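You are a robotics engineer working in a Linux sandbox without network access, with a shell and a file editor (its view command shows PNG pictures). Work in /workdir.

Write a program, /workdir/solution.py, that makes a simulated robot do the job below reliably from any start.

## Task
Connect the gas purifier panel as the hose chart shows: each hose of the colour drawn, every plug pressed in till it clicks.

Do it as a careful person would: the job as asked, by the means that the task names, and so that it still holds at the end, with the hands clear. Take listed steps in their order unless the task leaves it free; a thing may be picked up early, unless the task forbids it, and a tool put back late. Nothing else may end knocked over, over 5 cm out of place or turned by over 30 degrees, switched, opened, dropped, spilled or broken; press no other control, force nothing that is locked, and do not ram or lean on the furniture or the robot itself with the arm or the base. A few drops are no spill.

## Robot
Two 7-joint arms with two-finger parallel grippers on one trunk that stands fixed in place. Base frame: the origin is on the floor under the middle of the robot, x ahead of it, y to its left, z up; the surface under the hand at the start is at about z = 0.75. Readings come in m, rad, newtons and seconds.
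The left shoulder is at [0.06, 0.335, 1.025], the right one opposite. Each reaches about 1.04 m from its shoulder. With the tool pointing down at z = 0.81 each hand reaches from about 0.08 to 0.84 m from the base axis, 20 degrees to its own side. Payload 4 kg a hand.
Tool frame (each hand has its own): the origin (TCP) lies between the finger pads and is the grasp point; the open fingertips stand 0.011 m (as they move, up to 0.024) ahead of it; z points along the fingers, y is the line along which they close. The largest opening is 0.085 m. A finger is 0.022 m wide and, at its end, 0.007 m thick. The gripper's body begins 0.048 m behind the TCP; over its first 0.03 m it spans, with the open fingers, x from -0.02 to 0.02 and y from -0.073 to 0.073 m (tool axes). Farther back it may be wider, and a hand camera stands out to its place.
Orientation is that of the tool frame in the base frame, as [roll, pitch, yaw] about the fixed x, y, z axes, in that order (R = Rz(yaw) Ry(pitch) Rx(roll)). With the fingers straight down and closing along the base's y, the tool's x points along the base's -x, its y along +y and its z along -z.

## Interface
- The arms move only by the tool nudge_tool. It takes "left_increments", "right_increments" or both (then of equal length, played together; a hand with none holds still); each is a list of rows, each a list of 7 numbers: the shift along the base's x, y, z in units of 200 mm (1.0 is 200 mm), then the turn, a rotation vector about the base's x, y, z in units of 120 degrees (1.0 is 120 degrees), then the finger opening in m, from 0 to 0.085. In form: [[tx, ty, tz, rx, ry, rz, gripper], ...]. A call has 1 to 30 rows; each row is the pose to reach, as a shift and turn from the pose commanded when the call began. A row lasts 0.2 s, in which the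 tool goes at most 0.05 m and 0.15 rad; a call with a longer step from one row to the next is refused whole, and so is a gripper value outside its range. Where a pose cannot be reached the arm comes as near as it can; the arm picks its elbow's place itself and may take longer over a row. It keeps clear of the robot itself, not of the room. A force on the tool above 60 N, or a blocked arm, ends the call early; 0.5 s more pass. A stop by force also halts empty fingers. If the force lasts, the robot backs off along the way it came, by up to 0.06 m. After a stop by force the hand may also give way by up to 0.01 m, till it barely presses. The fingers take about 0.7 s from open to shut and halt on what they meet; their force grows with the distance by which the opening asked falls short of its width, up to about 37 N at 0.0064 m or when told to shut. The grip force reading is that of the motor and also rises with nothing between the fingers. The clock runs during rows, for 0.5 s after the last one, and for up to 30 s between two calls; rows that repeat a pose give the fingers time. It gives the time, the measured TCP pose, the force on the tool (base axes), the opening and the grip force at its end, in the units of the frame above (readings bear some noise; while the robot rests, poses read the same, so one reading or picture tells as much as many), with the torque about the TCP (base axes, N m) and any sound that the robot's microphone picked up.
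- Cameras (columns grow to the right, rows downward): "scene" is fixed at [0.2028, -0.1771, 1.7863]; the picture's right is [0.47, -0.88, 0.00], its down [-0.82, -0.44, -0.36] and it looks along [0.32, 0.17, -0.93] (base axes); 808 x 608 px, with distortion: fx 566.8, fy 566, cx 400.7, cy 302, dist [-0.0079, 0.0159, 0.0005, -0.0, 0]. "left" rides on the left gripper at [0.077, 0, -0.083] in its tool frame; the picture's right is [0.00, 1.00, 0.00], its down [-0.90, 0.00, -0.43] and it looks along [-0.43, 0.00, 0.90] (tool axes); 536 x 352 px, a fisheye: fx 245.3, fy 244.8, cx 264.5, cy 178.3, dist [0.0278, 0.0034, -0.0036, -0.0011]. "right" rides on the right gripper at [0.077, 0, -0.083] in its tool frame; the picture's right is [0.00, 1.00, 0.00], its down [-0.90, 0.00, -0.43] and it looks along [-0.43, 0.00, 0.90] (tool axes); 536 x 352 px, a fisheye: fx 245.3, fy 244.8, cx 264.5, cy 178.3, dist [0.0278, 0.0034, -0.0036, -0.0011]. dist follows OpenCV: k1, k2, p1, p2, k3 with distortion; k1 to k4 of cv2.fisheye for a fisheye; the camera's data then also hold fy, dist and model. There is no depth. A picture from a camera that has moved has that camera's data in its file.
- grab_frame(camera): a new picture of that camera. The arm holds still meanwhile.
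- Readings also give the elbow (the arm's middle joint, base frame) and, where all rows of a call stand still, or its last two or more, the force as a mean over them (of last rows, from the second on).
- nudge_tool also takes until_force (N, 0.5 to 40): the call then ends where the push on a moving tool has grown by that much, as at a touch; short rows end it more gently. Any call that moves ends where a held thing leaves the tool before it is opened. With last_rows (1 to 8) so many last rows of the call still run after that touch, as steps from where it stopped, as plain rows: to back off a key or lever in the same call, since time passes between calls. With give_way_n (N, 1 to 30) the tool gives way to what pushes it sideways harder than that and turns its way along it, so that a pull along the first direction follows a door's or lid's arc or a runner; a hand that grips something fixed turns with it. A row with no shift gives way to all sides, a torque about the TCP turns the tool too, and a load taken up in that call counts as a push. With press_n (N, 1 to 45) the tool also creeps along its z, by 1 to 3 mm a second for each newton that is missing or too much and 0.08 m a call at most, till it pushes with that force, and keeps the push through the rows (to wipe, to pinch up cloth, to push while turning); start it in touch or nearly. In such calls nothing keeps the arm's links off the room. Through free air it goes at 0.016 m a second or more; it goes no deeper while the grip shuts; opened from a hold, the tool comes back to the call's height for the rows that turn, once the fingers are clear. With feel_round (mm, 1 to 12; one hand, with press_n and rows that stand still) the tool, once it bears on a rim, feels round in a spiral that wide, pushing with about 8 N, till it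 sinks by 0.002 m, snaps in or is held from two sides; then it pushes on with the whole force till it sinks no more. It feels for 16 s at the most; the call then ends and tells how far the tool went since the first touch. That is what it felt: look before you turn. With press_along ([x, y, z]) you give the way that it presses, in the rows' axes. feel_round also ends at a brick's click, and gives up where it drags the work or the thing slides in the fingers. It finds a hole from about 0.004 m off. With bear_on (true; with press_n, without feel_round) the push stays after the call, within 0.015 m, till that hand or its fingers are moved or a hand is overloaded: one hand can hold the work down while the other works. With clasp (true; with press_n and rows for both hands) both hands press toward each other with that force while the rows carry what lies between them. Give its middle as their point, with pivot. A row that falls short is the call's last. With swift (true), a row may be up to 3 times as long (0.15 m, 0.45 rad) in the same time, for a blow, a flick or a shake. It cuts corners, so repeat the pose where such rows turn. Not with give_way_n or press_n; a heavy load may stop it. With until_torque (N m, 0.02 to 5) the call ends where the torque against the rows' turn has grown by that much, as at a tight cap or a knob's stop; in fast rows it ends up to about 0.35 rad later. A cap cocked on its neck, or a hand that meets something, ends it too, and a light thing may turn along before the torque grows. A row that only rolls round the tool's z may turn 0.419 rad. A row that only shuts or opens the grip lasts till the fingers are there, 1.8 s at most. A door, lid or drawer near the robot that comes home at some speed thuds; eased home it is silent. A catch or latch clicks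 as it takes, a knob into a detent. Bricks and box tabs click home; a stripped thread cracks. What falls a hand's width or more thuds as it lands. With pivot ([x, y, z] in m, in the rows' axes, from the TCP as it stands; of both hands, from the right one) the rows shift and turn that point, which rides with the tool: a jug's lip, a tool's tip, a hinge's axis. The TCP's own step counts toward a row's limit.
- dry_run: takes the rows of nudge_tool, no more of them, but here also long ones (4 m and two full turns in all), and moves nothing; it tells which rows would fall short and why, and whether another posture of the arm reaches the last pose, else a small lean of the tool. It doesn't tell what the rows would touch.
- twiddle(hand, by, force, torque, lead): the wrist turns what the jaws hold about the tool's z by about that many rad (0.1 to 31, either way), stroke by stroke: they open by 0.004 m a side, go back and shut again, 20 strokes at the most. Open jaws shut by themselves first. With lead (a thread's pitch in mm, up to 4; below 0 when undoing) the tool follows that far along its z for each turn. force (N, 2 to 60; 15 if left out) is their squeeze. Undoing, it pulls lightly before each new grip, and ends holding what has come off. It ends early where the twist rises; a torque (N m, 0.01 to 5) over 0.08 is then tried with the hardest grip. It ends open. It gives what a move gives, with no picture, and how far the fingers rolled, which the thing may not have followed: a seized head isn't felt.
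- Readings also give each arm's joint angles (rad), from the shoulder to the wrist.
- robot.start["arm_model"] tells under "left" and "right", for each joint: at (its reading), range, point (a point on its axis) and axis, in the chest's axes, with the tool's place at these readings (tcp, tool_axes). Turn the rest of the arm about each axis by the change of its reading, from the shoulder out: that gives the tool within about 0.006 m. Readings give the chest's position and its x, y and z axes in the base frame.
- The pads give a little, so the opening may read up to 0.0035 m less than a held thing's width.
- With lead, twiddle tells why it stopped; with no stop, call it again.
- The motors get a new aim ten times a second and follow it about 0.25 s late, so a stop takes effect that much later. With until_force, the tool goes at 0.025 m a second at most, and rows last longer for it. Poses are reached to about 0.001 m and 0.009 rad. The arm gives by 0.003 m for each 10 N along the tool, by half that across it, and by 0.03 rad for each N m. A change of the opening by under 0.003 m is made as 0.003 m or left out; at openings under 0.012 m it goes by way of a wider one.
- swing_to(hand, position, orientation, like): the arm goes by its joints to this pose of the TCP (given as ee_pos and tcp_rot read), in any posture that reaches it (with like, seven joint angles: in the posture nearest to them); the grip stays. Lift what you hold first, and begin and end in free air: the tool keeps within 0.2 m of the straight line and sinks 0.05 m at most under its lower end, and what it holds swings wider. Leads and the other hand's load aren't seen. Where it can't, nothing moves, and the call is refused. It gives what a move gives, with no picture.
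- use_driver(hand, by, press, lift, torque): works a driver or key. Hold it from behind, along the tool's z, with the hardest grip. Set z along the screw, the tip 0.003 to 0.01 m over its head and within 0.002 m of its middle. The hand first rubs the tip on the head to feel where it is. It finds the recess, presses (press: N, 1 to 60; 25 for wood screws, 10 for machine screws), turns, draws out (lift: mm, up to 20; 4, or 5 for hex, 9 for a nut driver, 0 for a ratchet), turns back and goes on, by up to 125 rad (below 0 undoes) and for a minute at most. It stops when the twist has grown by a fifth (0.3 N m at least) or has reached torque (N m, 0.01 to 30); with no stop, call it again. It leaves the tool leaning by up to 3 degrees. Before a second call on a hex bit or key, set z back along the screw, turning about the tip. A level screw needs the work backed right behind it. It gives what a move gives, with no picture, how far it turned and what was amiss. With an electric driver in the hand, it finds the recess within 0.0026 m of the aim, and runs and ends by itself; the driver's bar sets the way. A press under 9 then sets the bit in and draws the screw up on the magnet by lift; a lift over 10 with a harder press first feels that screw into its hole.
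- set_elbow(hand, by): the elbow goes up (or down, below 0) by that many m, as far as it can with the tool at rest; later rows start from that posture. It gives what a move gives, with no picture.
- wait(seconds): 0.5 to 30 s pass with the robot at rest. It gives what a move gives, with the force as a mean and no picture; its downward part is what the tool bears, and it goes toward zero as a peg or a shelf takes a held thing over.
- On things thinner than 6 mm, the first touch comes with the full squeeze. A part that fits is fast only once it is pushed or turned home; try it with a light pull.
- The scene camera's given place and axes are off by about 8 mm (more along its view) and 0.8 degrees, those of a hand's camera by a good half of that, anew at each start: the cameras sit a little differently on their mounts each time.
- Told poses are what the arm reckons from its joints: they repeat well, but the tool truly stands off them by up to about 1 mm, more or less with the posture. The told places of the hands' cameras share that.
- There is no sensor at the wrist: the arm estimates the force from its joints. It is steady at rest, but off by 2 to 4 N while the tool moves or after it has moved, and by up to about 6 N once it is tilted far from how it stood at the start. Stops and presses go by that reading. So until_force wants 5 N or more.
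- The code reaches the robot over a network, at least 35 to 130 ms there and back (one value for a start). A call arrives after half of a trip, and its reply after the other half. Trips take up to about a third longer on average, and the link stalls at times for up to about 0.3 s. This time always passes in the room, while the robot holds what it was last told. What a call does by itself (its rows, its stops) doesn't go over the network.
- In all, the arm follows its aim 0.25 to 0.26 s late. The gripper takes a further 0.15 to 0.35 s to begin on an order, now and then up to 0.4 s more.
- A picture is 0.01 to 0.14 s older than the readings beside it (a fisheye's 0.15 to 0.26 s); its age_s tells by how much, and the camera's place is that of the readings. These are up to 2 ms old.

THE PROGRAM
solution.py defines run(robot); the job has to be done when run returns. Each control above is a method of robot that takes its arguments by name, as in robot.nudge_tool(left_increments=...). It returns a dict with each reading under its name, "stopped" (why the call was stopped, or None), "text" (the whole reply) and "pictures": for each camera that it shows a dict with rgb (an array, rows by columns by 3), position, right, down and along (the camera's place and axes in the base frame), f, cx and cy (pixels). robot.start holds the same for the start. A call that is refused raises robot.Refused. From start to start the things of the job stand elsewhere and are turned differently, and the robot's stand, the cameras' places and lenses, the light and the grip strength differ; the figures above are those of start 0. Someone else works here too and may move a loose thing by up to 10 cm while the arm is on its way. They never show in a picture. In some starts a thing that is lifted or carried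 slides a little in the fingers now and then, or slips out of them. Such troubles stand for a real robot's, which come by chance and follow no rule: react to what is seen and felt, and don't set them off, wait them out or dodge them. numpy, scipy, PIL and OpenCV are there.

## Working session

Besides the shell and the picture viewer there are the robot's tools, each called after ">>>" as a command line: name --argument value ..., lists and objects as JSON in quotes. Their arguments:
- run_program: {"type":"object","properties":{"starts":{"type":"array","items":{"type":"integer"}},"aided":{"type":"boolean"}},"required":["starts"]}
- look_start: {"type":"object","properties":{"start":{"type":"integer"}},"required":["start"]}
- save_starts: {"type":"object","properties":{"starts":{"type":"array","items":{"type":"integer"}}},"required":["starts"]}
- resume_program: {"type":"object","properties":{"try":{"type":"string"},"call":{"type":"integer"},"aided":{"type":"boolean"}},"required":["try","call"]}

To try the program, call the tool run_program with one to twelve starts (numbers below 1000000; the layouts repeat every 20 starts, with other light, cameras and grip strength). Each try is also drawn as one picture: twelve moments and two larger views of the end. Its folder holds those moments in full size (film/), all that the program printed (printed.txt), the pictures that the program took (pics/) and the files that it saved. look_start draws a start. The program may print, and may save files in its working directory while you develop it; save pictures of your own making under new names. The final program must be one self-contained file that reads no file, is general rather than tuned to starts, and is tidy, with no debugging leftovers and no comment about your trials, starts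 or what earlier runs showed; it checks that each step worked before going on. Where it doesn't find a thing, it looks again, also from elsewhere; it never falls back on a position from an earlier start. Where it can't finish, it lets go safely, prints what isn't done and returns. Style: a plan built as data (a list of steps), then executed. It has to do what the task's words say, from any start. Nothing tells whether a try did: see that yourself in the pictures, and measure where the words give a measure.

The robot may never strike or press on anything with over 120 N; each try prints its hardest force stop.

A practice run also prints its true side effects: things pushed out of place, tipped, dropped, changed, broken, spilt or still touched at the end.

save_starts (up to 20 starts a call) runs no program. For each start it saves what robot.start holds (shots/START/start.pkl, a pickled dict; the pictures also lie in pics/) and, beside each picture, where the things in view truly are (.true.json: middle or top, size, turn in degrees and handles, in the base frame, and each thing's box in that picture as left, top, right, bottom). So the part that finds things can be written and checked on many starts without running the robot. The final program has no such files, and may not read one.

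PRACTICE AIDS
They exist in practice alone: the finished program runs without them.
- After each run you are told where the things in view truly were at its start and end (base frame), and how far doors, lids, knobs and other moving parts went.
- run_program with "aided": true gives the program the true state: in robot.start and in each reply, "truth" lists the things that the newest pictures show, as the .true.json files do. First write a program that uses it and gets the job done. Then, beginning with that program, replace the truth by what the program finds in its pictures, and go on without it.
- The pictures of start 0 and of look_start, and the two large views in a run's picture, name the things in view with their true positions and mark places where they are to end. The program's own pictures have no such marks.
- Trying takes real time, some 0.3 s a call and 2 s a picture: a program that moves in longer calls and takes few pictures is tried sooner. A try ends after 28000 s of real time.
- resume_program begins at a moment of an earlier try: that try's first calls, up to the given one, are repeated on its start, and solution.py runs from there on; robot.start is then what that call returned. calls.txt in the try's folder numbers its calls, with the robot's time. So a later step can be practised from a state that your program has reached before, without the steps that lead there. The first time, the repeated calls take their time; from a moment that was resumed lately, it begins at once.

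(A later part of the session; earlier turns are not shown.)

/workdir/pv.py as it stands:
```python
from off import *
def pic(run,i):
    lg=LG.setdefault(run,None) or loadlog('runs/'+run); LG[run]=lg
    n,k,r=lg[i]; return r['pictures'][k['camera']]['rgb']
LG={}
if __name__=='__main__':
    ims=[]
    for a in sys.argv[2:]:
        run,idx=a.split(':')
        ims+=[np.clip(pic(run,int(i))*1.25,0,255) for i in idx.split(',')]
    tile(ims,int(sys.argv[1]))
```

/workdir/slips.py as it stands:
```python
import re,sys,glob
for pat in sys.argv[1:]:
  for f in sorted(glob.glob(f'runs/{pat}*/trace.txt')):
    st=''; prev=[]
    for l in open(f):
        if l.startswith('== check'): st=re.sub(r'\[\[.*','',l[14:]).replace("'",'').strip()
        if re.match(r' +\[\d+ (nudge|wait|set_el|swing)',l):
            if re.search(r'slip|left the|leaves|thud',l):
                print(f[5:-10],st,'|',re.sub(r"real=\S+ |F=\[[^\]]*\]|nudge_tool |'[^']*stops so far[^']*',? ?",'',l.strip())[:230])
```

>>> run_program --starts '[76,41,45,48,52,53,59,44]' --aided true

```text
start 76: the program ran to its end; ended at 753 s after 493 calls; force stops 0; side effects: none; picture: runs/027_start76/film.png
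truly, at the start (base frame, m): brown gas hose middle [0.516, 0.205, 0.753]; brown hose plug middle [0.435, 0.231, 0.757], turned -94.0 degrees; brown hose plug middle [0.432, 0.191, 0.757], turned -94.0 degrees; brown gas hose middle [0.456, -0.292, 0.755]; brown hose plug middle [0.378, -0.261, 0.757], turned -64.0 degrees; brown hose plug middle [0.396, -0.297, 0.757], turned -64.0 degrees; brown gas hose middle [0.802, -0.349, 0.753]; brown hose plug middle [0.719, -0.329, 0.757], turned -90.0 degrees; brown hose plug middle [0.719, -0.369, 0.757], turned -91.0 degrees; red gas hose middle [0.662, 0.289, 0.753]; red hose plug middle [0.589, 0.311, 0.757], turned -91.0 degrees; red hose plug middle [0.589, 0.271, 0.757], turned -91.0 degrees; red gas hose middle [0.753, -0.19, 0.753]; red hose plug middle [0.696, -0.139, 0.757], turned -77.0 degrees; red hose plug middle [0.705, -0.178, 0.757], turned -77.0 degrees; blue gas hose middle [0.781, 0.256, 0.753]
truly, at the end (base frame, m): brown gas hose middle [0.593, -0.031, 0.845]; brown hose plug middle [0.581, 0.058, 0.801], turned -170.0 degrees; brown hose plug middle [0.541, -0.102, 0.801], turned -30.0 degrees; brown gas hose middle [0.554, 0.06, 0.868]; brown hose plug middle [0.564, 0.129, 0.801], turned -109.0 degrees; brown hose plug middle [0.53, 0.054, 0.801], turned -135.0 degrees; brown gas hose middle [0.556, -0.136, 0.846]; brown hose plug middle [0.587, -0.17, 0.801], turned 7.0 degrees; brown hose plug middle [0.593, -0.098, 0.801], turned -139.0 degrees; red gas hose middle [0.459, -0.167, 0.865]; red hose plug middle [0.521, -0.176, 0.801], turned 31.0 degrees; red hose plug middle [0.438, -0.11, 0.801], turned -116.0 degrees; red gas hose middle [0.478, 0.05, 0.852]; red hose plug middle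 [0.498, 0.124, 0.801], turned -145.0 degrees; red hose plug middle [0.425, 0.046, 0.801], turned -74.0 degrees; blue gas hose middle [0.494, 0.085, 0.838]
HELIUM to MOISTURE IN: the fingers did not close well on the brown plug
DUST OUT to FLAME: the blue plug does not hang still
open [] real 1267

start 41: the program ran to its end; ended at 933 s after 587 calls; force stops 0; side effects: none; picture: runs/027_start41/film.png
truly, at the start (base frame, m): brown gas hose middle [0.453, 0.1, 0.753]; brown hose plug middle [0.384, 0.151, 0.757], turned -113.0 degrees; brown hose plug middle [0.368, 0.114, 0.757], turned -113.0 degrees; brown gas hose middle [0.64, -0.283, 0.753]; brown hose plug middle [0.588, -0.277, 0.757], turned -88.0 degrees; brown hose plug middle [0.589, -0.316, 0.757], turned -88.0 degrees; brown gas hose middle [0.815, -0.264, 0.753]; brown hose plug middle [0.73, -0.274, 0.757], turned -71.0 degrees; brown hose plug middle [0.744, -0.311, 0.757], turned -70.0 degrees; red gas hose middle [0.474, 0.287, 0.753]; red hose plug middle [0.406, 0.339, 0.757], turned -114.0 degrees; red hose plug middle [0.39, 0.303, 0.757], turned -115.0 degrees; red gas hose middle [0.731, -0.237, 0.753]; red hose plug middle [0.647, -0.226, 0.757], turned -84.0 degrees; red hose plug middle [0.651, -0.265, 0.757], turned -84.0 degrees; blue gas hose middle [0.74, 0.292, 0.753]
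truly, at the end (base frame, m): brown gas hose middle [0.678, 0.13, 0.847]; brown hose plug middle [0.659, 0.182, 0.801], turned -172.0 degrees; brown hose plug middle [0.617, 0.111, 0.801], turned -88.0 degrees; brown gas hose middle [0.627, 0.038, 0.849]; brown hose plug middle [0.613, -0.045, 0.801], turned -89.0 degrees; brown hose plug middle [0.669, 0.11, 0.801], turned 128.0 degrees; brown gas hose middle [0.701, -0.076, 0.838]; brown hose plug middle [0.665, -0.046, 0.801], turned -107.0 degrees; brown hose plug middle [0.651, -0.118, 0.801], turned 5.0 degrees; red gas hose middle [0.576, 0.118, 0.839]; red hose plug middle [0.592, 0.184, 0.801], turned 145.0 degrees; red hose plug middle [0.512, 0.114, 0.801], turned -77.0 degrees; red gas hose middle [0.536, -0.093, 0.876]; red hose plug middle [0.585, -0.116, 0.801], turned 43.0 degrees; red hose plug middle [0.509, -0.042, 0.801], turned -155.0 degrees; blue gas hose middle [0.574, 0.18, 0.841]
AIR to DUST IN: the plug did not click into DUST IN
AIR to DUST IN: the blue plug gave way to the hand
AIR to DUST IN: the blue plug hangs aslant
AIR to DUST IN: the blue plug has shifted in the fingers
AIR to DUST IN: the blue plug gave way to the hand
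AIR to DUST IN: the blue plug gave way to the hand
AIR to DUST IN: the blue plug gave way to the hand
open [] real 1531

start 45: the program ran to its end; ended at 1269 s after 755 calls; force stops 0; side effects: none; picture: runs/027_start45/film.png
truly, at the start (base frame, m): brown gas hose middle [0.464, 0.126, 0.753]; brown hose plug middle [0.386, 0.162, 0.757], turned -101.0 degrees; brown hose plug middle [0.378, 0.123, 0.757], turned -102.0 degrees; brown gas hose middle [0.64, -0.291, 0.753]; brown hose plug middle [0.563, -0.253, 0.757], turned -102.0 degrees; brown hose plug middle [0.554, -0.293, 0.757], turned -103.0 degrees; brown gas hose middle [0.789, -0.285, 0.753]; brown hose plug middle [0.705, -0.267, 0.757], turned -89.0 degrees; brown hose plug middle [0.706, -0.307, 0.757], turned -89.0 degrees; red gas hose middle [0.656, 0.286, 0.753]; red hose plug middle [0.598, 0.349, 0.757], turned -124.0 degrees; red hose plug middle [0.576, 0.315, 0.757], turned -124.0 degrees; red gas hose middle [0.768, -0.206, 0.753]; red hose plug middle [0.685, -0.188, 0.757], turned -88.0 degrees; red hose plug middle [0.686, -0.228, 0.757], turned -88.0 degrees; blue gas hose middle [0.771, 0.286, 0.753]
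truly, at the end (base frame, m): brown gas hose middle [0.664, 0.112, 0.849]; brown hose plug middle [0.651, 0.169, 0.801], turned 170.0 degrees; brown hose plug middle [0.604, 0.101, 0.801], turned -78.0 degrees; brown gas hose middle [0.606, 0.027, 0.863]; brown hose plug middle [0.589, -0.054, 0.801], turned -9.0 degrees; brown hose plug middle [0.656, 0.096, 0.801], turned 178.0 degrees; brown gas hose middle [0.674, -0.091, 0.835]; brown hose plug middle [0.641, -0.059, 0.801], turned -113.0 degrees; brown hose plug middle [0.622, -0.13, 0.801], turned 6.0 degrees; red gas hose middle [0.567, 0.15, 0.82]; red hose plug middle [0.585, 0.175, 0.801], turned 142.0 degrees; red hose plug middle [0.501, 0.111, 0.801], turned 39.0 degrees; red gas hose middle [0.551, -0.058, 0.852]; red hose plug middle [0.486, -0.045, 0.801], turned -107.0 degrees; red hose plug middle [0.556, -0.124, 0.801], turned 23.0 degrees; blue gas hose middle [0.572, 0.156, 0.82]
OXYGEN IN to MOISTURE OUT: the brown plug gave way to the hand
HELIUM to MOISTURE IN: a plug slipped out of the fingers
AIR to DUST IN: a plug slipped out of the fingers
DUST OUT to FLAME: the blue plug gave way to the hand
HYDROGEN to CARBON IN: no red plug is to be seen hanging
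HYDROGEN to CARBON IN: no red plug is to be seen hanging
HYDROGEN to CARBON IN: the red plug gave way to the hand
HYDROGEN to CARBON IN: the red plug has shifted in the fingers
HYDROGEN to CARBON IN: the red plug does not hang still
HYDROGEN to CARBON IN: the red plug does not hang still
HYDROGEN to CARBON IN: the red plug hangs aslant
open [] real 1985

start 48: the program ran to its end; ended at 719 s after 480 calls; force stops 0; side effects: none; picture: runs/027_start48/film.png
truly, at the start (base frame, m): brown gas hose middle [0.631, 0.252, 0.753]; brown hose plug middle [0.549, 0.274, 0.757], turned -91.0 degrees; brown hose plug middle [0.548, 0.234, 0.757], turned -92.0 degrees; brown gas hose middle [0.486, -0.142, 0.753]; brown hose plug middle [0.402, -0.157, 0.757], turned -67.0 degrees; brown hose plug middle [0.418, -0.194, 0.757], turned -67.0 degrees; brown gas hose middle [0.829, -0.291, 0.753]; brown hose plug middle [0.744, -0.282, 0.757], turned -82.0 degrees; brown hose plug middle [0.75, -0.322, 0.757], turned -83.0 degrees; red gas hose middle [0.535, 0.305, 0.753]; red hose plug middle [0.453, 0.326, 0.757], turned -94.0 degrees; red hose plug middle [0.451, 0.286, 0.757], turned -94.0 degrees; red gas hose middle [0.848, -0.217, 0.753]; red hose plug middle [0.764, -0.2, 0.757], turned -87.0 degrees; red hose plug middle [0.766, -0.24, 0.757], turned -88.0 degrees; blue gas hose middle [0.787, 0.297, 0.753]
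truly, at the end (base frame, m): brown gas hose middle [0.648, 0.005, 0.839]; brown hose plug middle [0.661, 0.095, 0.801], turned 177.0 degrees; brown hose plug middle [0.579, -0.047, 0.802], turned -45.0 degrees; brown gas hose middle [0.677, 0.129, 0.833]; brown hose plug middle [0.664, 0.168, 0.801], turned -50.0 degrees; brown hose plug middle [0.61, 0.105, 0.801], turned 13.0 degrees; brown gas hose middle [0.661, -0.094, 0.838]; brown hose plug middle [0.63, -0.058, 0.801], turned -117.0 degrees; brown hose plug middle [0.604, -0.126, 0.801], turned -13.0 degrees; red gas hose middle [0.573, 0.123, 0.855]; red hose plug middle [0.508, 0.126, 0.801], turned 64.0 degrees; red hose plug middle [0.6, 0.181, 0.801], turned -12.0 degrees; red gas hose middle [0.542, -0.044, 0.843]; red hose plug middle [0.477, -0.027, 0.801], turned -115.0 degrees; red hose plug middle [0.539, -0.113, 0.801], turned 18.0 degrees; blue gas hose middle [0.585, 0.15, 0.83]
HELIUM to MOISTURE IN: the brown plug gave way to the hand
HYDROGEN to CARBON IN: the red plug is no longer where it was
open [] real 1235

start 52: the program ran to its end; ended at 726 s after 481 calls; force stops 0; side effects: none; picture: runs/027_start52/film.png
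truly, at the start (base frame, m): brown gas hose middle [0.494, 0.186, 0.753]; brown hose plug middle [0.429, 0.242, 0.757], turned -118.0 degrees; brown hose plug middle [0.411, 0.207, 0.758], turned -118.0 degrees; brown gas hose middle [0.457, -0.243, 0.753]; brown hose plug middle [0.372, -0.245, 0.757], turned -75.0 degrees; brown hose plug middle [0.382, -0.284, 0.757], turned -75.0 degrees; brown gas hose middle [0.842, -0.287, 0.753]; brown hose plug middle [0.764, -0.256, 0.757], turned -98.0 degrees; brown hose plug middle [0.759, -0.295, 0.757], turned -98.0 degrees; red gas hose middle [0.649, 0.315, 0.753]; red hose plug middle [0.583, 0.347, 0.757], turned -107.0 degrees; red hose plug middle [0.571, 0.309, 0.757], turned -107.0 degrees; red gas hose middle [0.747, -0.244, 0.753]; red hose plug middle [0.673, -0.202, 0.757], turned -106.0 degrees; red hose plug middle [0.662, -0.241, 0.757], turned -106.0 degrees; blue gas hose middle [0.777, 0.301, 0.753]
truly, at the end (base frame, m): brown gas hose middle [0.604, 0.031, 0.843]; brown hose plug middle [0.605, 0.124, 0.801], turned -168.0 degrees; brown hose plug middle [0.541, -0.027, 0.801], turned -31.0 degrees; brown gas hose middle [0.616, 0.146, 0.843]; brown hose plug middle [0.598, 0.197, 0.801], turned -150.0 degrees; brown hose plug middle [0.553, 0.128, 0.801], turned -43.0 degrees; brown gas hose middle [0.627, -0.059, 0.835]; brown hose plug middle [0.593, -0.031, 0.801], turned -110.0 degrees; brown hose plug middle [0.575, -0.102, 0.801], turned 5.0 degrees; red gas hose middle [0.467, 0.192, 0.864]; red hose plug middle [0.449, 0.136, 0.801], turned -29.0 degrees; red hose plug middle [0.532, 0.202, 0.801], turned 157.0 degrees; red gas hose middle [0.503, -0.029, 0.844]; red hose plug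 middle [0.437, -0.019, 0.801], turned -110.0 degrees; red hose plug middle [0.509, -0.097, 0.801], turned 32.0 degrees; blue gas hose middle [0.523, 0.167, 0.836]
CARBON OUT to FUEL: the red plug gave way to the hand
HYDROGEN to CARBON IN: the red plug gave way to the hand
open [] real 1192

start 53: the program ran to its end; ended at 772 s after 503 calls; force stops 0; side effects: none; picture: runs/027_start53/film.png
truly, at the start (base frame, m): brown gas hose middle [0.527, 0.18, 0.753]; brown hose plug middle [0.455, 0.223, 0.757], turned -112.0 degrees; brown hose plug middle [0.44, 0.186, 0.757], turned -112.0 degrees; brown gas hose middle [0.503, -0.222, 0.753]; brown hose plug middle [0.416, -0.22, 0.757], turned -68.0 degrees; brown hose plug middle [0.431, -0.258, 0.757], turned -68.0 degrees; brown gas hose middle [0.876, -0.304, 0.753]; brown hose plug middle [0.791, -0.309, 0.757], turned -74.0 degrees; brown hose plug middle [0.802, -0.347, 0.757], turned -74.0 degrees; red gas hose middle [0.609, 0.266, 0.753]; red hose plug middle [0.529, 0.297, 0.757], turned -97.0 degrees; red hose plug middle [0.524, 0.257, 0.757], turned -98.0 degrees; red gas hose middle [0.794, -0.257, 0.753]; red hose plug middle [0.707, -0.248, 0.757], turned -76.0 degrees; red hose plug middle [0.717, -0.287, 0.757], turned -76.0 degrees; blue gas hose middle [0.775, 0.288, 0.753]
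truly, at the end (base frame, m): brown gas hose middle [0.685, -0.038, 0.851]; brown hose plug middle [0.683, 0.052, 0.801], turned -162.0 degrees; brown hose plug middle [0.623, -0.101, 0.803], turned -39.0 degrees; brown gas hose middle [0.691, 0.067, 0.85]; brown hose plug middle [0.674, 0.125, 0.801], turned -173.0 degrees; brown hose plug middle [0.631, 0.055, 0.801], turned -66.0 degrees; brown gas hose middle [0.712, -0.135, 0.838]; brown hose plug middle [0.676, -0.104, 0.801], turned -108.0 degrees; brown hose plug middle [0.66, -0.175, 0.801], turned -6.0 degrees; red gas hose middle [0.555, 0.111, 0.874]; red hose plug middle [0.527, 0.059, 0.801], turned -24.0 degrees; red hose plug middle [0.608, 0.127, 0.801], turned 128.0 degrees; red gas hose middle [0.587, -0.108, 0.847]; red hose plug middle [0.52, -0.097, 0.801], turned -130.0 degrees; red hose plug middle [0.594, -0.172, 0.801], turned 36.0 degrees; blue gas hose middle [0.553, 0.096, 0.88]
OXYGEN IN to MOISTURE OUT: the brown plug does not hang still
AIR to DUST IN: the blue plug does not hang still
AIR to DUST IN: the blue plug gave way to the hand
DUST OUT to FLAME: the blue plug gave way to the hand
HYDROGEN to CARBON IN: the red plug gave way to the hand
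HYDROGEN to CARBON IN: the red plug gave way to the hand
open [] real 1262

start 59: the program crashed; ended at 1112 s after 752 calls; force stops 0; side effects: none; picture: runs/027_start59/film.png
truly, at the start (base frame, m): brown gas hose middle [0.501, 0.24, 0.753]; brown hose plug middle [0.424, 0.277, 0.757], turned -102.0 degrees; brown hose plug middle [0.416, 0.238, 0.757], turned -102.0 degrees; brown gas hose middle [0.47, -0.167, 0.753]; brown hose plug middle [0.412, -0.104, 0.757], turned -124.0 degrees; brown hose plug middle [0.39, -0.138, 0.757], turned -124.0 degrees; brown gas hose middle [0.855, -0.253, 0.755]; brown hose plug middle [0.773, -0.228, 0.758], turned -93.0 degrees; brown hose plug middle [0.771, -0.269, 0.757], turned -94.0 degrees; red gas hose middle [0.695, 0.378, 0.753]; red hose plug middle [0.616, 0.41, 0.757], turned -99.0 degrees; red hose plug middle [0.61, 0.371, 0.757], turned -99.0 degrees; red gas hose middle [0.78, -0.225, 0.753]; red hose plug middle [0.697, -0.203, 0.757], turned -91.0 degrees; red hose plug middle [0.697, -0.243, 0.757], turned -92.0 degrees; blue gas hose middle [0.81, 0.343, 0.753]
truly, at the end (base frame, m): brown gas hose middle [0.667, 0.048, 0.841]; brown hose plug middle [0.655, 0.14, 0.801], turned -168.0 degrees; brown hose plug middle [0.612, -0.019, 0.801], turned -15.0 degrees; brown gas hose middle [0.62, 0.169, 0.881]; brown hose plug middle [0.603, 0.137, 0.801], turned -24.0 degrees; brown hose plug middle [0.639, 0.211, 0.801], turned 168.0 degrees; brown gas hose middle [0.702, -0.043, 0.836]; brown hose plug middle [0.663, -0.016, 0.801], turned -107.0 degrees; brown hose plug middle [0.656, -0.088, 0.801], turned 11.0 degrees; red gas hose middle [0.527, 0.177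, 0.878]; red hose plug middle [0.499, 0.131, 0.801], turned -38.0 degrees; red hose plug middle [0.573, 0.208, 0.801], turned 143.0 degrees; red gas hose middle [0.574, -0.026, 0.844]; red hose plug middle [0.508, -0.025, 0.801], turned -103.0 degrees; red hose plug middle [0.59, -0.092, 0.801], turned 39.0 degrees; blue gas hose middle [0.501, 0.164, 0.867]
HELIUM to MOISTURE IN: the brown plug gave way to the hand
HELIUM to MOISTURE IN: the brown plug gave way to the hand
AIR to DUST IN: the blue plug gave way to the hand
DUST OUT to FLAME: the blue plug is no longer where it was
DUST OUT to FLAME: something is in the way of the fingers at the blue plug
DUST OUT to FLAME: something is in the way of the fingers at the blue plug
DUST OUT to FLAME: something is in the way of the fingers at the blue plug
DUST OUT to FLAME: something is in the way of the fingers at the blue plug
DUST OUT to FLAME: something is in the way of the fingers at the blue plug
DUST OUT to FLAME: something is in the way of the fingers at the blue plug
DUST OUT to FLAME: something is in the way of the fingers at the blue plug
DUST OUT to FLAME: something is in the way of the fingers at the blue plug
DUST OUT to FLAME: something is in the way of the fingers at the blue plug
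DUST OUT to FLAME: something is in the way of the fingers at the blue plug
DUST OUT to FLAME: something is in the way of the fingers at the blue plug
DUST OUT to FLAME: something is in the way of the fingers at the blue plug
DUST OUT to FLAME: something is in the way of the fingers at the blue plug
DUST OUT to FLAME: something is in the way of the fingers at the blue plug
DUST OUT to FLAME: something is in the way of the fingers at the blue plug
DUST OUT to FLAME: something is in the way of the fingers at the blue plug
DUST OUT to FLAME: something is in the way of the fingers at the blue plug
DUST OUT to FLAME: something is in the way of the fingers at the blue plug
DUST OUT to FLAME: something is in the way of the fingers at the blue plug
HYDROGEN to CARBON IN: the red plug gave way to the hand
HYDROGEN to CARBON IN: the red plug gave way to the hand
DUST OUT to FLAME: something is in the way of the fingers at the blue plug
DUST OUT to FLAME: something is in the way of the fingers at the blue plug
DUST OUT to FLAME: something is in the way of the fingers at the blue plug
DUST OUT to FLAME: something is in the way of the fingers at the blue plug
DUST OUT to FLAME: something is in the way of the fingers at the blue plug
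DUST OUT to FLAME: something is in the way of the fingers at the blue plug
DUST OUT to FLAME: something is in the way of the fingers at the blue plug
too many calls

start 44: the program ran to its end; ended at 623 s after 430 calls; force stops 0; side effects: none; picture: runs/027_start44/film.png
truly, at the start (base frame, m): brown gas hose middle [0.505, 0.245, 0.753]; brown hose plug middle [0.426, 0.278, 0.757], turned -99.0 degrees; brown hose plug middle [0.419, 0.238, 0.757], turned -100.0 degrees; brown gas hose middle [0.641, -0.284, 0.753]; brown hose plug middle [0.566, -0.265, 0.757], turned -91.0 degrees; brown hose plug middle [0.564, -0.305, 0.757], turned -92.0 degrees; brown gas hose middle [0.776, -0.3, 0.753]; brown hose plug middle [0.693, -0.28, 0.757], turned -90.0 degrees; brown hose plug middle [0.693, -0.32, 0.757], turned -90.0 degrees; red gas hose middle [0.473, 0.33, 0.753]; red hose plug middle [0.392, 0.358, 0.757], turned -96.0 degrees; red hose plug middle [0.388, 0.319, 0.757], turned -96.0 degrees; red gas hose middle [0.744, -0.203, 0.753]; red hose plug middle [0.667, -0.165, 0.757], turned -103.0 degrees; red hose plug middle [0.659, -0.204, 0.757], turned -103.0 degrees; blue gas hose middle [0.792, 0.307, 0.753]
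truly, at the end (base frame, m): brown gas hose middle [0.601, 0.106, 0.839]; brown hose plug middle [0.583, 0.164, 0.801], turned -174.0 degrees; brown hose plug middle [0.542, 0.093, 0.801], turned -76.0 degrees; brown gas hose middle [0.6, 0.012, 0.831]; brown hose plug middle [0.594, 0.092, 0.801], turned -152.0 degrees; brown hose plug middle [0.541, -0.063, 0.801], turned 27.0 degrees; brown gas hose middle [0.629, -0.094, 0.838]; brown hose plug middle [0.592, -0.064, 0.801], turned -104.0 degrees; brown hose plug middle [0.58, -0.136, 0.801], turned -4.0 degrees; red gas hose middle [0.505, 0.099, 0.845]; red hose plug middle [0.517, 0.165, 0.801], turned 142.0 degrees; red hose plug middle [0.438, 0.094, 0.801], turned -73.0 degrees; red gas hose middle [0.502, -0.067, 0.843]; red hose plug middle [0.436, -0.062, 0.801], turned -104.0 degrees; red hose plug middle [0.514, -0.135, 0.801], turned 31.0 degrees; blue gas hose middle [0.502, 0.113, 0.839]
open [] real 1021
```

```bash
cd /workdir; python3 ev.py 027_start59 215 420 | cut -c1-400 | head -40
```

```text
step 7 connect [brown, HELIUM, MOISTURE IN] 
step 8 connect [blue, AIR, DUST IN] 
 c216 -- 218l l[0.731,0.327,0.757] t90/? 
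 c222 s- 225l 226r 228r 232l 233r h[0.446,0.039,1.001] t6/6 236r h2[0.446,0.039,1.001] t3/? 238r 239l !!the blue plug gave way to the hand 
 c240 s- 243l 244r h[0.449,0.041,0.987] t7/6 247r h2[0.449,0.041,0.987] t4/6 held 
 c255 sl 
 c258 -l 252r 253l 254r 261r 262l h[0.431,0.036,0.996] t11/? 265l h2[0.433,0.037,0.997] t13/? held 
 c273 ll p5.5 p7.5 p10.9* 
 c285 l- p11.2* 
step 9 connect [blue, AIR, DUST IN] 
step 10 connect [blue, DUST OUT, FLAME] 
 c294 -- 296r !!the blue plug is no longer where it was 
 c297 -- 299l 300r 302l 303r 305r l[0.469,-0.122,0.757] t90/? 307:[307 nudge_tool t=467.5 real=715(+1.8) r:[0.473, -0.123, 0.813] w=0.0236 F=[-0.1, -1  !!something is in the way of the fingers at the 
 c309 -- 311l 312r 314l 315r 317r l[0.468,-0.122,0.757] t90/? 319:[319 nudge_tool t=484.3 real=735(+2.2) r:[0.472, -0.122, 0.813] w=0.0236 F=[-2.0, 1.  !!something is in the way of the fingers at the 
 c321 -- 323l 324r 326l 327r 329r l[0.469,-0.121,0.757] t90/? 331:[331 nudge_tool t=501.2 real=755(+2.3) r:[0.474, -0.124, 0.813] w=0.024 F=[-1.4, 0.0  !!something is in the way of the fingers at the 
 c333 -- 335l 336r 338l 339r 341r l[0.468,-0.122,0.757] t90/? 343:[343 nudge_tool t=517.5 real=776(+1.9) r:[0.471, -0.121, 0.814] w=0.0231 F=[-2.2, 0.  !!something is in the way of the fingers at the 
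 c345 -- 347l 348r 350l 351r 353r l[0.468,-0.122,0.757] t90/? 355:[355 nudge_tool t=534.6 real=795(+1.9) r:[0.471, -0.122, 0.814] w=0.0236 F=[-0.9, -1  !!something is in the way of the fingers at the 
 c357 -- 359l 360r 362l 363r 365r l[0.469,-0.122,0.757] t90/? 367:[367 nudge_tool t=551.8 real=815(+1.9) r:[0.471, -0.123, 0.814] w=0.0236 F=[-0.7, -0  !!something is in the way of the fingers at the 
 c369 -- 371l 372r 374l 375r 377r l[0.468,-0.122,0.757] t90/? 379:[379 nudge_tool t=568.8 real=836(+2.0) r:[0.471, -0.122, 0.814] w=0.0236 F=[-1.0, 0.  !!something is in the way of the fingers at the 
 c381 -- 383l 384r 386l 387r 389r l[0.469,-0.122,0.757] t90/? 391:[391 nudge_tool t=585.6 real=857(+2.1) r:[0.47, -0.122, 0.814] w=0.0231 F=[-0.3, -0.  !!something is in the way of the fingers at the 
 c393 -- 395l 396r 398l 399r 401r l[0.468,-0.122,0.757] t90/? 403:[403 nudge_tool t=602.8 real=877(+1.4) r:[0.47, -0.122, 0.814] w=0.0231 F=[-0.7, -0.  !!something is in the way of the fingers at the 
step 11 connect [blue, DUST OUT, FLAME] 
 c405 -- 407l 408r 410l 411r 413r l[0.468,-0.122,0.757] t90/? 415:[415 nudge_tool t=619.9 real=898(+1.6) r:[0.47, -0.122, 0.814] w=0.0228 F=[-1.5, -0.  !!something is in the way of the fingers at the 
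 c417 --
```

View /workdir/runs/027_start59/film.png

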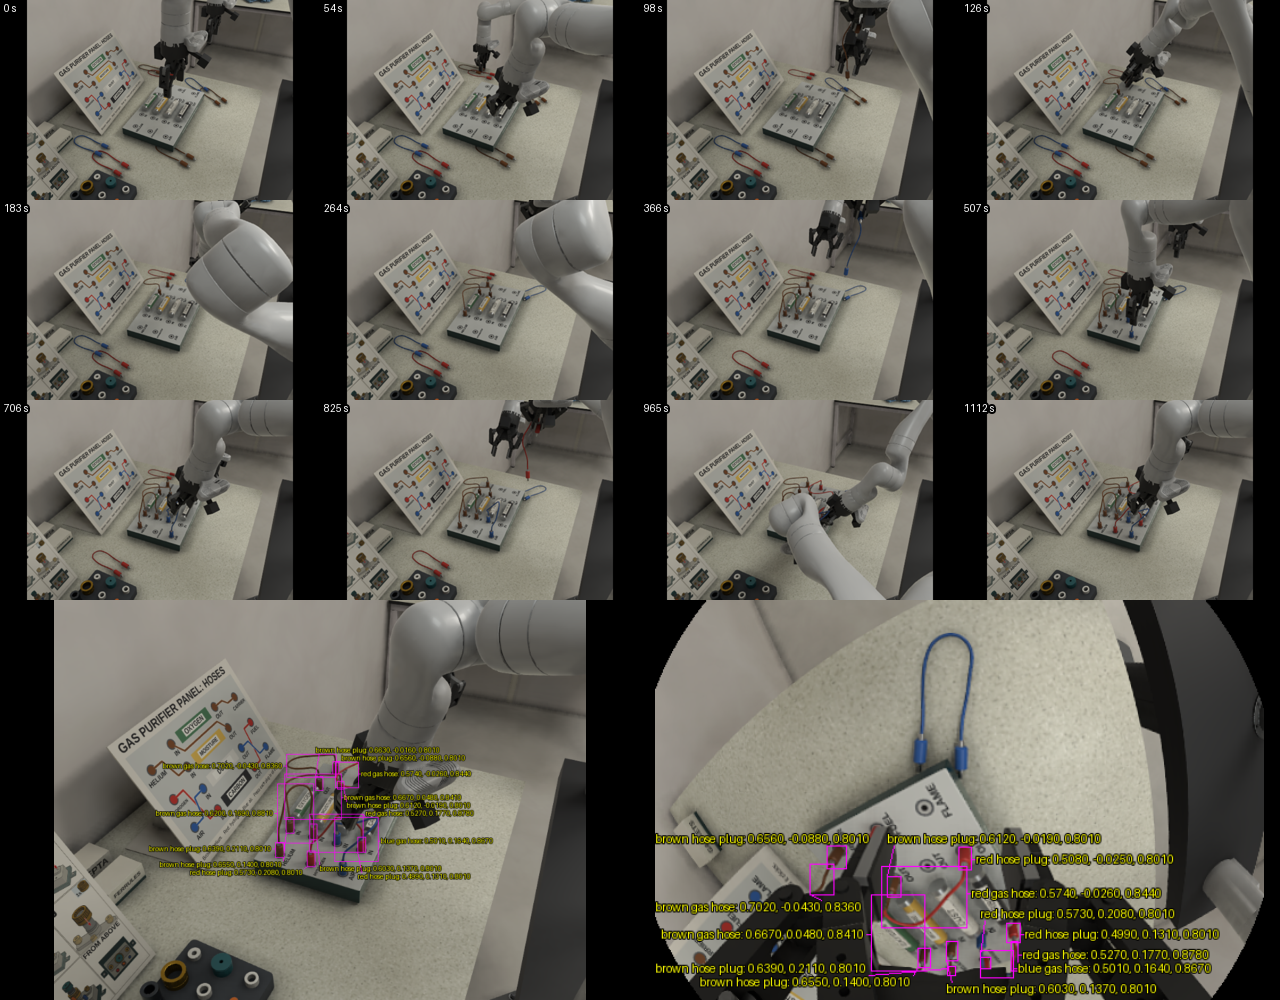

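```bash
cd /workdir && grep -n "choices\|## panel" runs/027_start59/trace.txt | cut -c1-250; python3 ev.py 027_start59 0 216 | cut -c1-300; python3 pv.py 3 027_start59:5,8,11,296,300,305
```

```text
8:  ## panel [ 0.59        0.066       0.79       -0.01745329] 0.64029235
21:  ## choices brown [[0.772, -0.271, 0.757], [0.776, -0.231, 0.757], [0.428, 0.276, 0.757], [0.419, 0.237, 0.757], [0.414, -0.106, 0.757], [0.392, -0.139, 0.758]]
22:  ## choices red [[0.699, -0.245, 0.757], [0.7, -0.205, 0.757], [0.614, 0.37, 0.758], [0.62, 0.41, 0.758]]
23:  ## choices blue [[0.731, 0.327, 0.757], [0.493, -0.187, 0.757], [0.731, 0.369, 0.757], [0.516, -0.154, 0.757]]

step 0 take_posture [] 
step 1 survey [] 
step 2 connect [brown, OXYGEN OUT, CARRIER] 
 c17 -- 18:right (row 8: joint 4 at its end ; short by 0.007 m and 0.017 rad)'] ] 4l 5r 7l 8r 10l 11r 13l 14r 16l 17r 20r l[0.772,-0.269,0.757] t90/90 
 c24 -s 27r 28l h[0.429,0.032,0.984] t9/6 31l h2[0.43,0.033,0.985] t6/6 held 
 c39 ls 
 c42 l- 36l 37r 38l 45l 46r h[0.44,0.035,0.984] t12/14 49r h2[0.442,0.033,0.985] t10/14 held 
 c57 ll p12.0* 
 c66 -l p11.3* 
step 3 connect [brown, OXYGEN OUT, CARRIER] 
step 4 connect [brown, OXYGEN IN, MOISTURE OUT] 
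 c76 -- 78l l[0.427,0.276,0.757] t90/90 
 c82 s- 85l 86r h[0.445,0.042,0.971] t7/21 89r h2[0.445,0.042,0.97] t18/21 held 
 c97 sl 
 c100 -l 94r 95l 96r 103r 104l h[0.427,0.031,0.982] t12/21 107l h2[0.427,0.032,0.982] t18/21 held 
 c115 ll p11.9* 
 c128 -l p12.2* 
step 5 connect [brown, OXYGEN IN, MOISTURE OUT] 
step 6 connect [brown, HELIUM, MOISTURE IN] 
 c137 -- 139r l[0.413,-0.105,0.757] t90/90 
 c143 -s 146r 147l h[0.451,0.022,0.987] t8/7 150l h2[0.451,0.021,0.988] t4/7 152l 153r !!the brown plug gave way to the hand 
 c154 -s 157r 158l h[0.449,0.023,0.986] t9/6 161l h2[0.449,0.024,0.987] t4/6 held 
 c169 ls 
 c172 l- 166l 167r 168l 175l 176r h[0.43,0.027,0.997] t10/11 179r h2[0.431,0.026,0.998] t11/11 181r 182l !!the brown plug gave way to the hand 
 c183 l- 186l 187r h[0.432,0.033,0.994] t6/12 190r h2[0.431,0.034,0.995] t10/12 held 
 c198 ll p11.5* 
 c207 l- p11.5* 
step 7 connect [brown, HELIUM, MOISTURE IN] 
step 8 connect [blue, AIR, DUST IN] 
 c216 --
```

View /workdir/v/m.png

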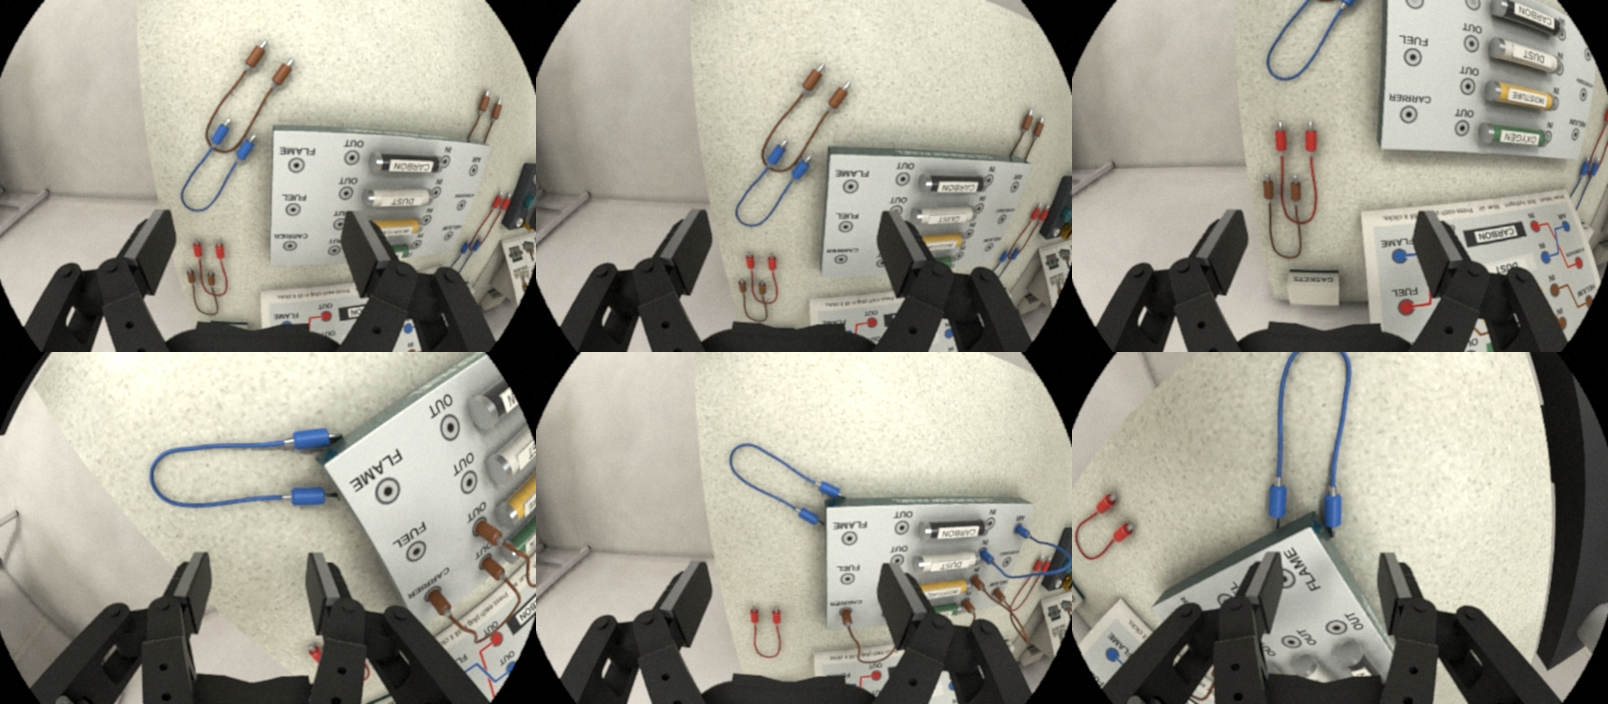

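```bash
cd /workdir && python3 ev.py 027_start45 130 760 | cut -c1-420 | grep -v "^step.*[13579] connect" | head -60; python3 slips.py 027_start45 026_start42 | cut -c1-250
```

```text
p6.8 p11.2* 
 c139 -l p11.1* 
step 6 connect [brown, HELIUM, MOISTURE IN] 
 c149 -- 151l l[0.387,0.162,0.757] t90/90 155:stopped in row 5 (left hand): the held thing left the tool; the commanded pose is now the  !!a plug slipped out of the fingers 
 c156 -- 158l 159r 161l 162r 164l l[0.337,0.178,0.757] t90/90 
 c168 s- 171l 172r h[0.435,0.013,0.987] t7/6 175r h2[0.436,0.012,0.988] t6/6 held 
 c183 sl 
 c186 -l 180r 181l 182r 189r 190l h[0.44,0.01,0.983] t13/14 193l h2[0.441,0.012,0.985] t13/14 held 
 c201 ll p11.8* 
 c210 l- p11.7* 
step 8 connect [blue, AIR, DUST IN] 
 c219 -- 221l l[0.695,0.308,0.757] t90/? 
 c225 s- 228l 229r h[0.44,0.003,0.981] t16/? 232r h2[0.441,0.003,0.983] t15/? held 
 c240 sl 
 c243 -l 237r 238l 239r 246r 247l h[0.429,0.018,0.988] t8/? 250l h2[0.429,0.018,0.987] t8/? held 
 c258 ll 261:heard: thud', 'stopped in row 5 (left hand): the held thing left the tool; the commanded p 255l 256r 257l 260r !!a plug slipped out of the fingers 
 c262 -l 265r 266l h[0.416,0.021,0.99] t17/? 269l h2[0.415,0.021,0.99] t16/? held 
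 c277 ll p11.9* 
 c286 l- p11.2* 
step 10 connect [blue, DUST OUT, FLAME] 
 c295 -- 297r l[0.394,-0.105,0.757] t90/? 
 c301 -s 304r 305l h[0.451,0.009,0.991] t8/? 308l h2[0.449,0.007,0.99] t3/? 310l 311r !!the blue plug gave way to the hand 
 c312 -s 315r 316l h[0.447,0.007,0.99] t8/? 319l h2[0.447,0.007,0.99] t3/? held 
 c327 ls 
 c330 l- 324l 325r 326l 333l 334r h[0.429,0.007,0.998] t6/? 337r h2[0.43,0.006,0.999] t10/? held 
 c345 ll p11.7* 
 c354 -l p11.6* 
step 12 connect [red, CARBON OUT, FUEL] 
 c363 -- 365r l[0.688,-0.227,0.757] t90/90 
 c369 -s 372r 373l h[0.433,0.014,0.99] t4/6 376l h2[0.433,0.014,0.99] t4/6 held 
 c384 ls 
 c387 l- 381l 382r 383l 390l 391r h[0.437,0.013,0.985] t2/15 394r h2[0.438,0.012,0.986] t12/15 held 
 c402 ll p11.3* 
 c411 -l p11.2* 
step 14 connect [red, HYDROGEN, CARBON IN] 
 c420 -- 422l l[0.577,0.314,0.757] t90/90 
 c426 s- 429l 430r 432r 435l 436r 438r 442l 443r 445r 449l 450r 452r !!no red plug is to be seen hanging 
 c458 -- 460l 461r 463l 464r 466r l[0.427,-0.09,0.757] t90/90 
 c470 -s 473r 474l 476l 479r 480l 482l 485r 486l 488l 492r 493l 495l 499r 500l 502l 506r 507l 509l !!no red plug is to be seen hanging 
 c515 -- 517l 518r 520l 521r 523r l[0.35,-0.048,0.757] t90/69 
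 c527 -s 530r 531l 533l 536r 537l 539l h[0.433,0.019,0.986] t10/11 542l h2[0.432,0.018,0.985] t11/10 544l 545r !!the red plug gave way to the hand 
 c546 -s 549r 550l 552l 555r 556l 558l h[0.435,0.025,0.987] t10/11 561l h2[0.435,0.025,0.987] t10/10 held 
 c569 ls 
 c572 l- 566l 567r 568l 575l 576r 579l 580r 582r h[0.425,0.005,0.978] t68/70 585r h2[0.425,0.006,0.978] t69/70 held 
 c593 ll p11.1* 
 c602 l- p11.6 p10.8 p10.2 p13.9 616l 617r 619l !!the red plug has shifted in the fingers 
 c620 s- 
 c626 sl 
 c629 -l 632r 633l 635l 638r 639l h[0.433,0.017,0.987] t50/53 642l h2[0.432,0.016,0.987] t44/53  !!the red plug does not hang still 
 c643 -l 646r 647l 649l 652r 653l h[0.43,0.018,0.988] t49/53 656l h2[0.43,0.017,0.989] t47/53  !!the red plug does not hang still 
 c657 -l untwist 661r 662l 664l 667r 668l 671r 672l 674l 677r 678l 680l h[0.426,0.012,0.985] t55/52  !!the red plug hangs aslant 
 c680 -l 683r 684l 686l 689r 690l 692l 695r 696l 699r 700l h[0.428,0.021,0.987] t50/52 703l h2[0.427,0.021,0.987] t51/52 held 
 c711 ll p11.5* 
 c720 l- p4.5 p4.3 p4.1 p8.2 p5.3 p4.9 p4.7 p9.0 
step 16 inspect [] 
step 18 connect [brown, OXYGEN IN, MOISTURE OUT] 
step 20 connect [blue, AIR, DUST IN] 
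step 22 connect [red, CARBON OUT, FUEL] 
step 24 inspect [] 
step 25 park []
027_start45 149 step 6 {left: None, right: None} 4 | [155 t=253.4 l:[0.309, 0.181, 0.837] w=0.0  ['stopped in row 5 (left hand): the held thing left the tool; the commanded pose is now the measured one'] ]
027_start45 258 step 8 {left: along, right: along} 6 | [261 t=403.0 l:[0.552, 0.266, 0.88] w=0.0  r:[0.544, 0.106, 0.847] w=0.0147  ['heard: thud', 'stopped in row 5 (left hand): the held thing left the tool; the commanded pose is now the measured on
026_start42 145 step 6 {left: None, right: None} 4 | [151 t=255.9 l:[0.29, 0.219, 0.888] w=0.0  ['stopped in row 5 (left hand): the held thing left the tool; the commanded pose is now the measured one'] ]
026_start42 197 step 6 {left: along, right: along} 4 | [201 t=318.5 l:[0.511, 0.247, 0.96] w=0.0  r:[0.502, 0.087, 0.943] w=0.0148  ['stopped in row 3 (left hand): the held thing left the tool; the commanded pose is now the measured one'] ]
```

```bash
cd /workdir && python3 pv.py 3 027_start45:422,429,430,432,435,436,466,473,474,476,579,580
```

```text
(no output)
```

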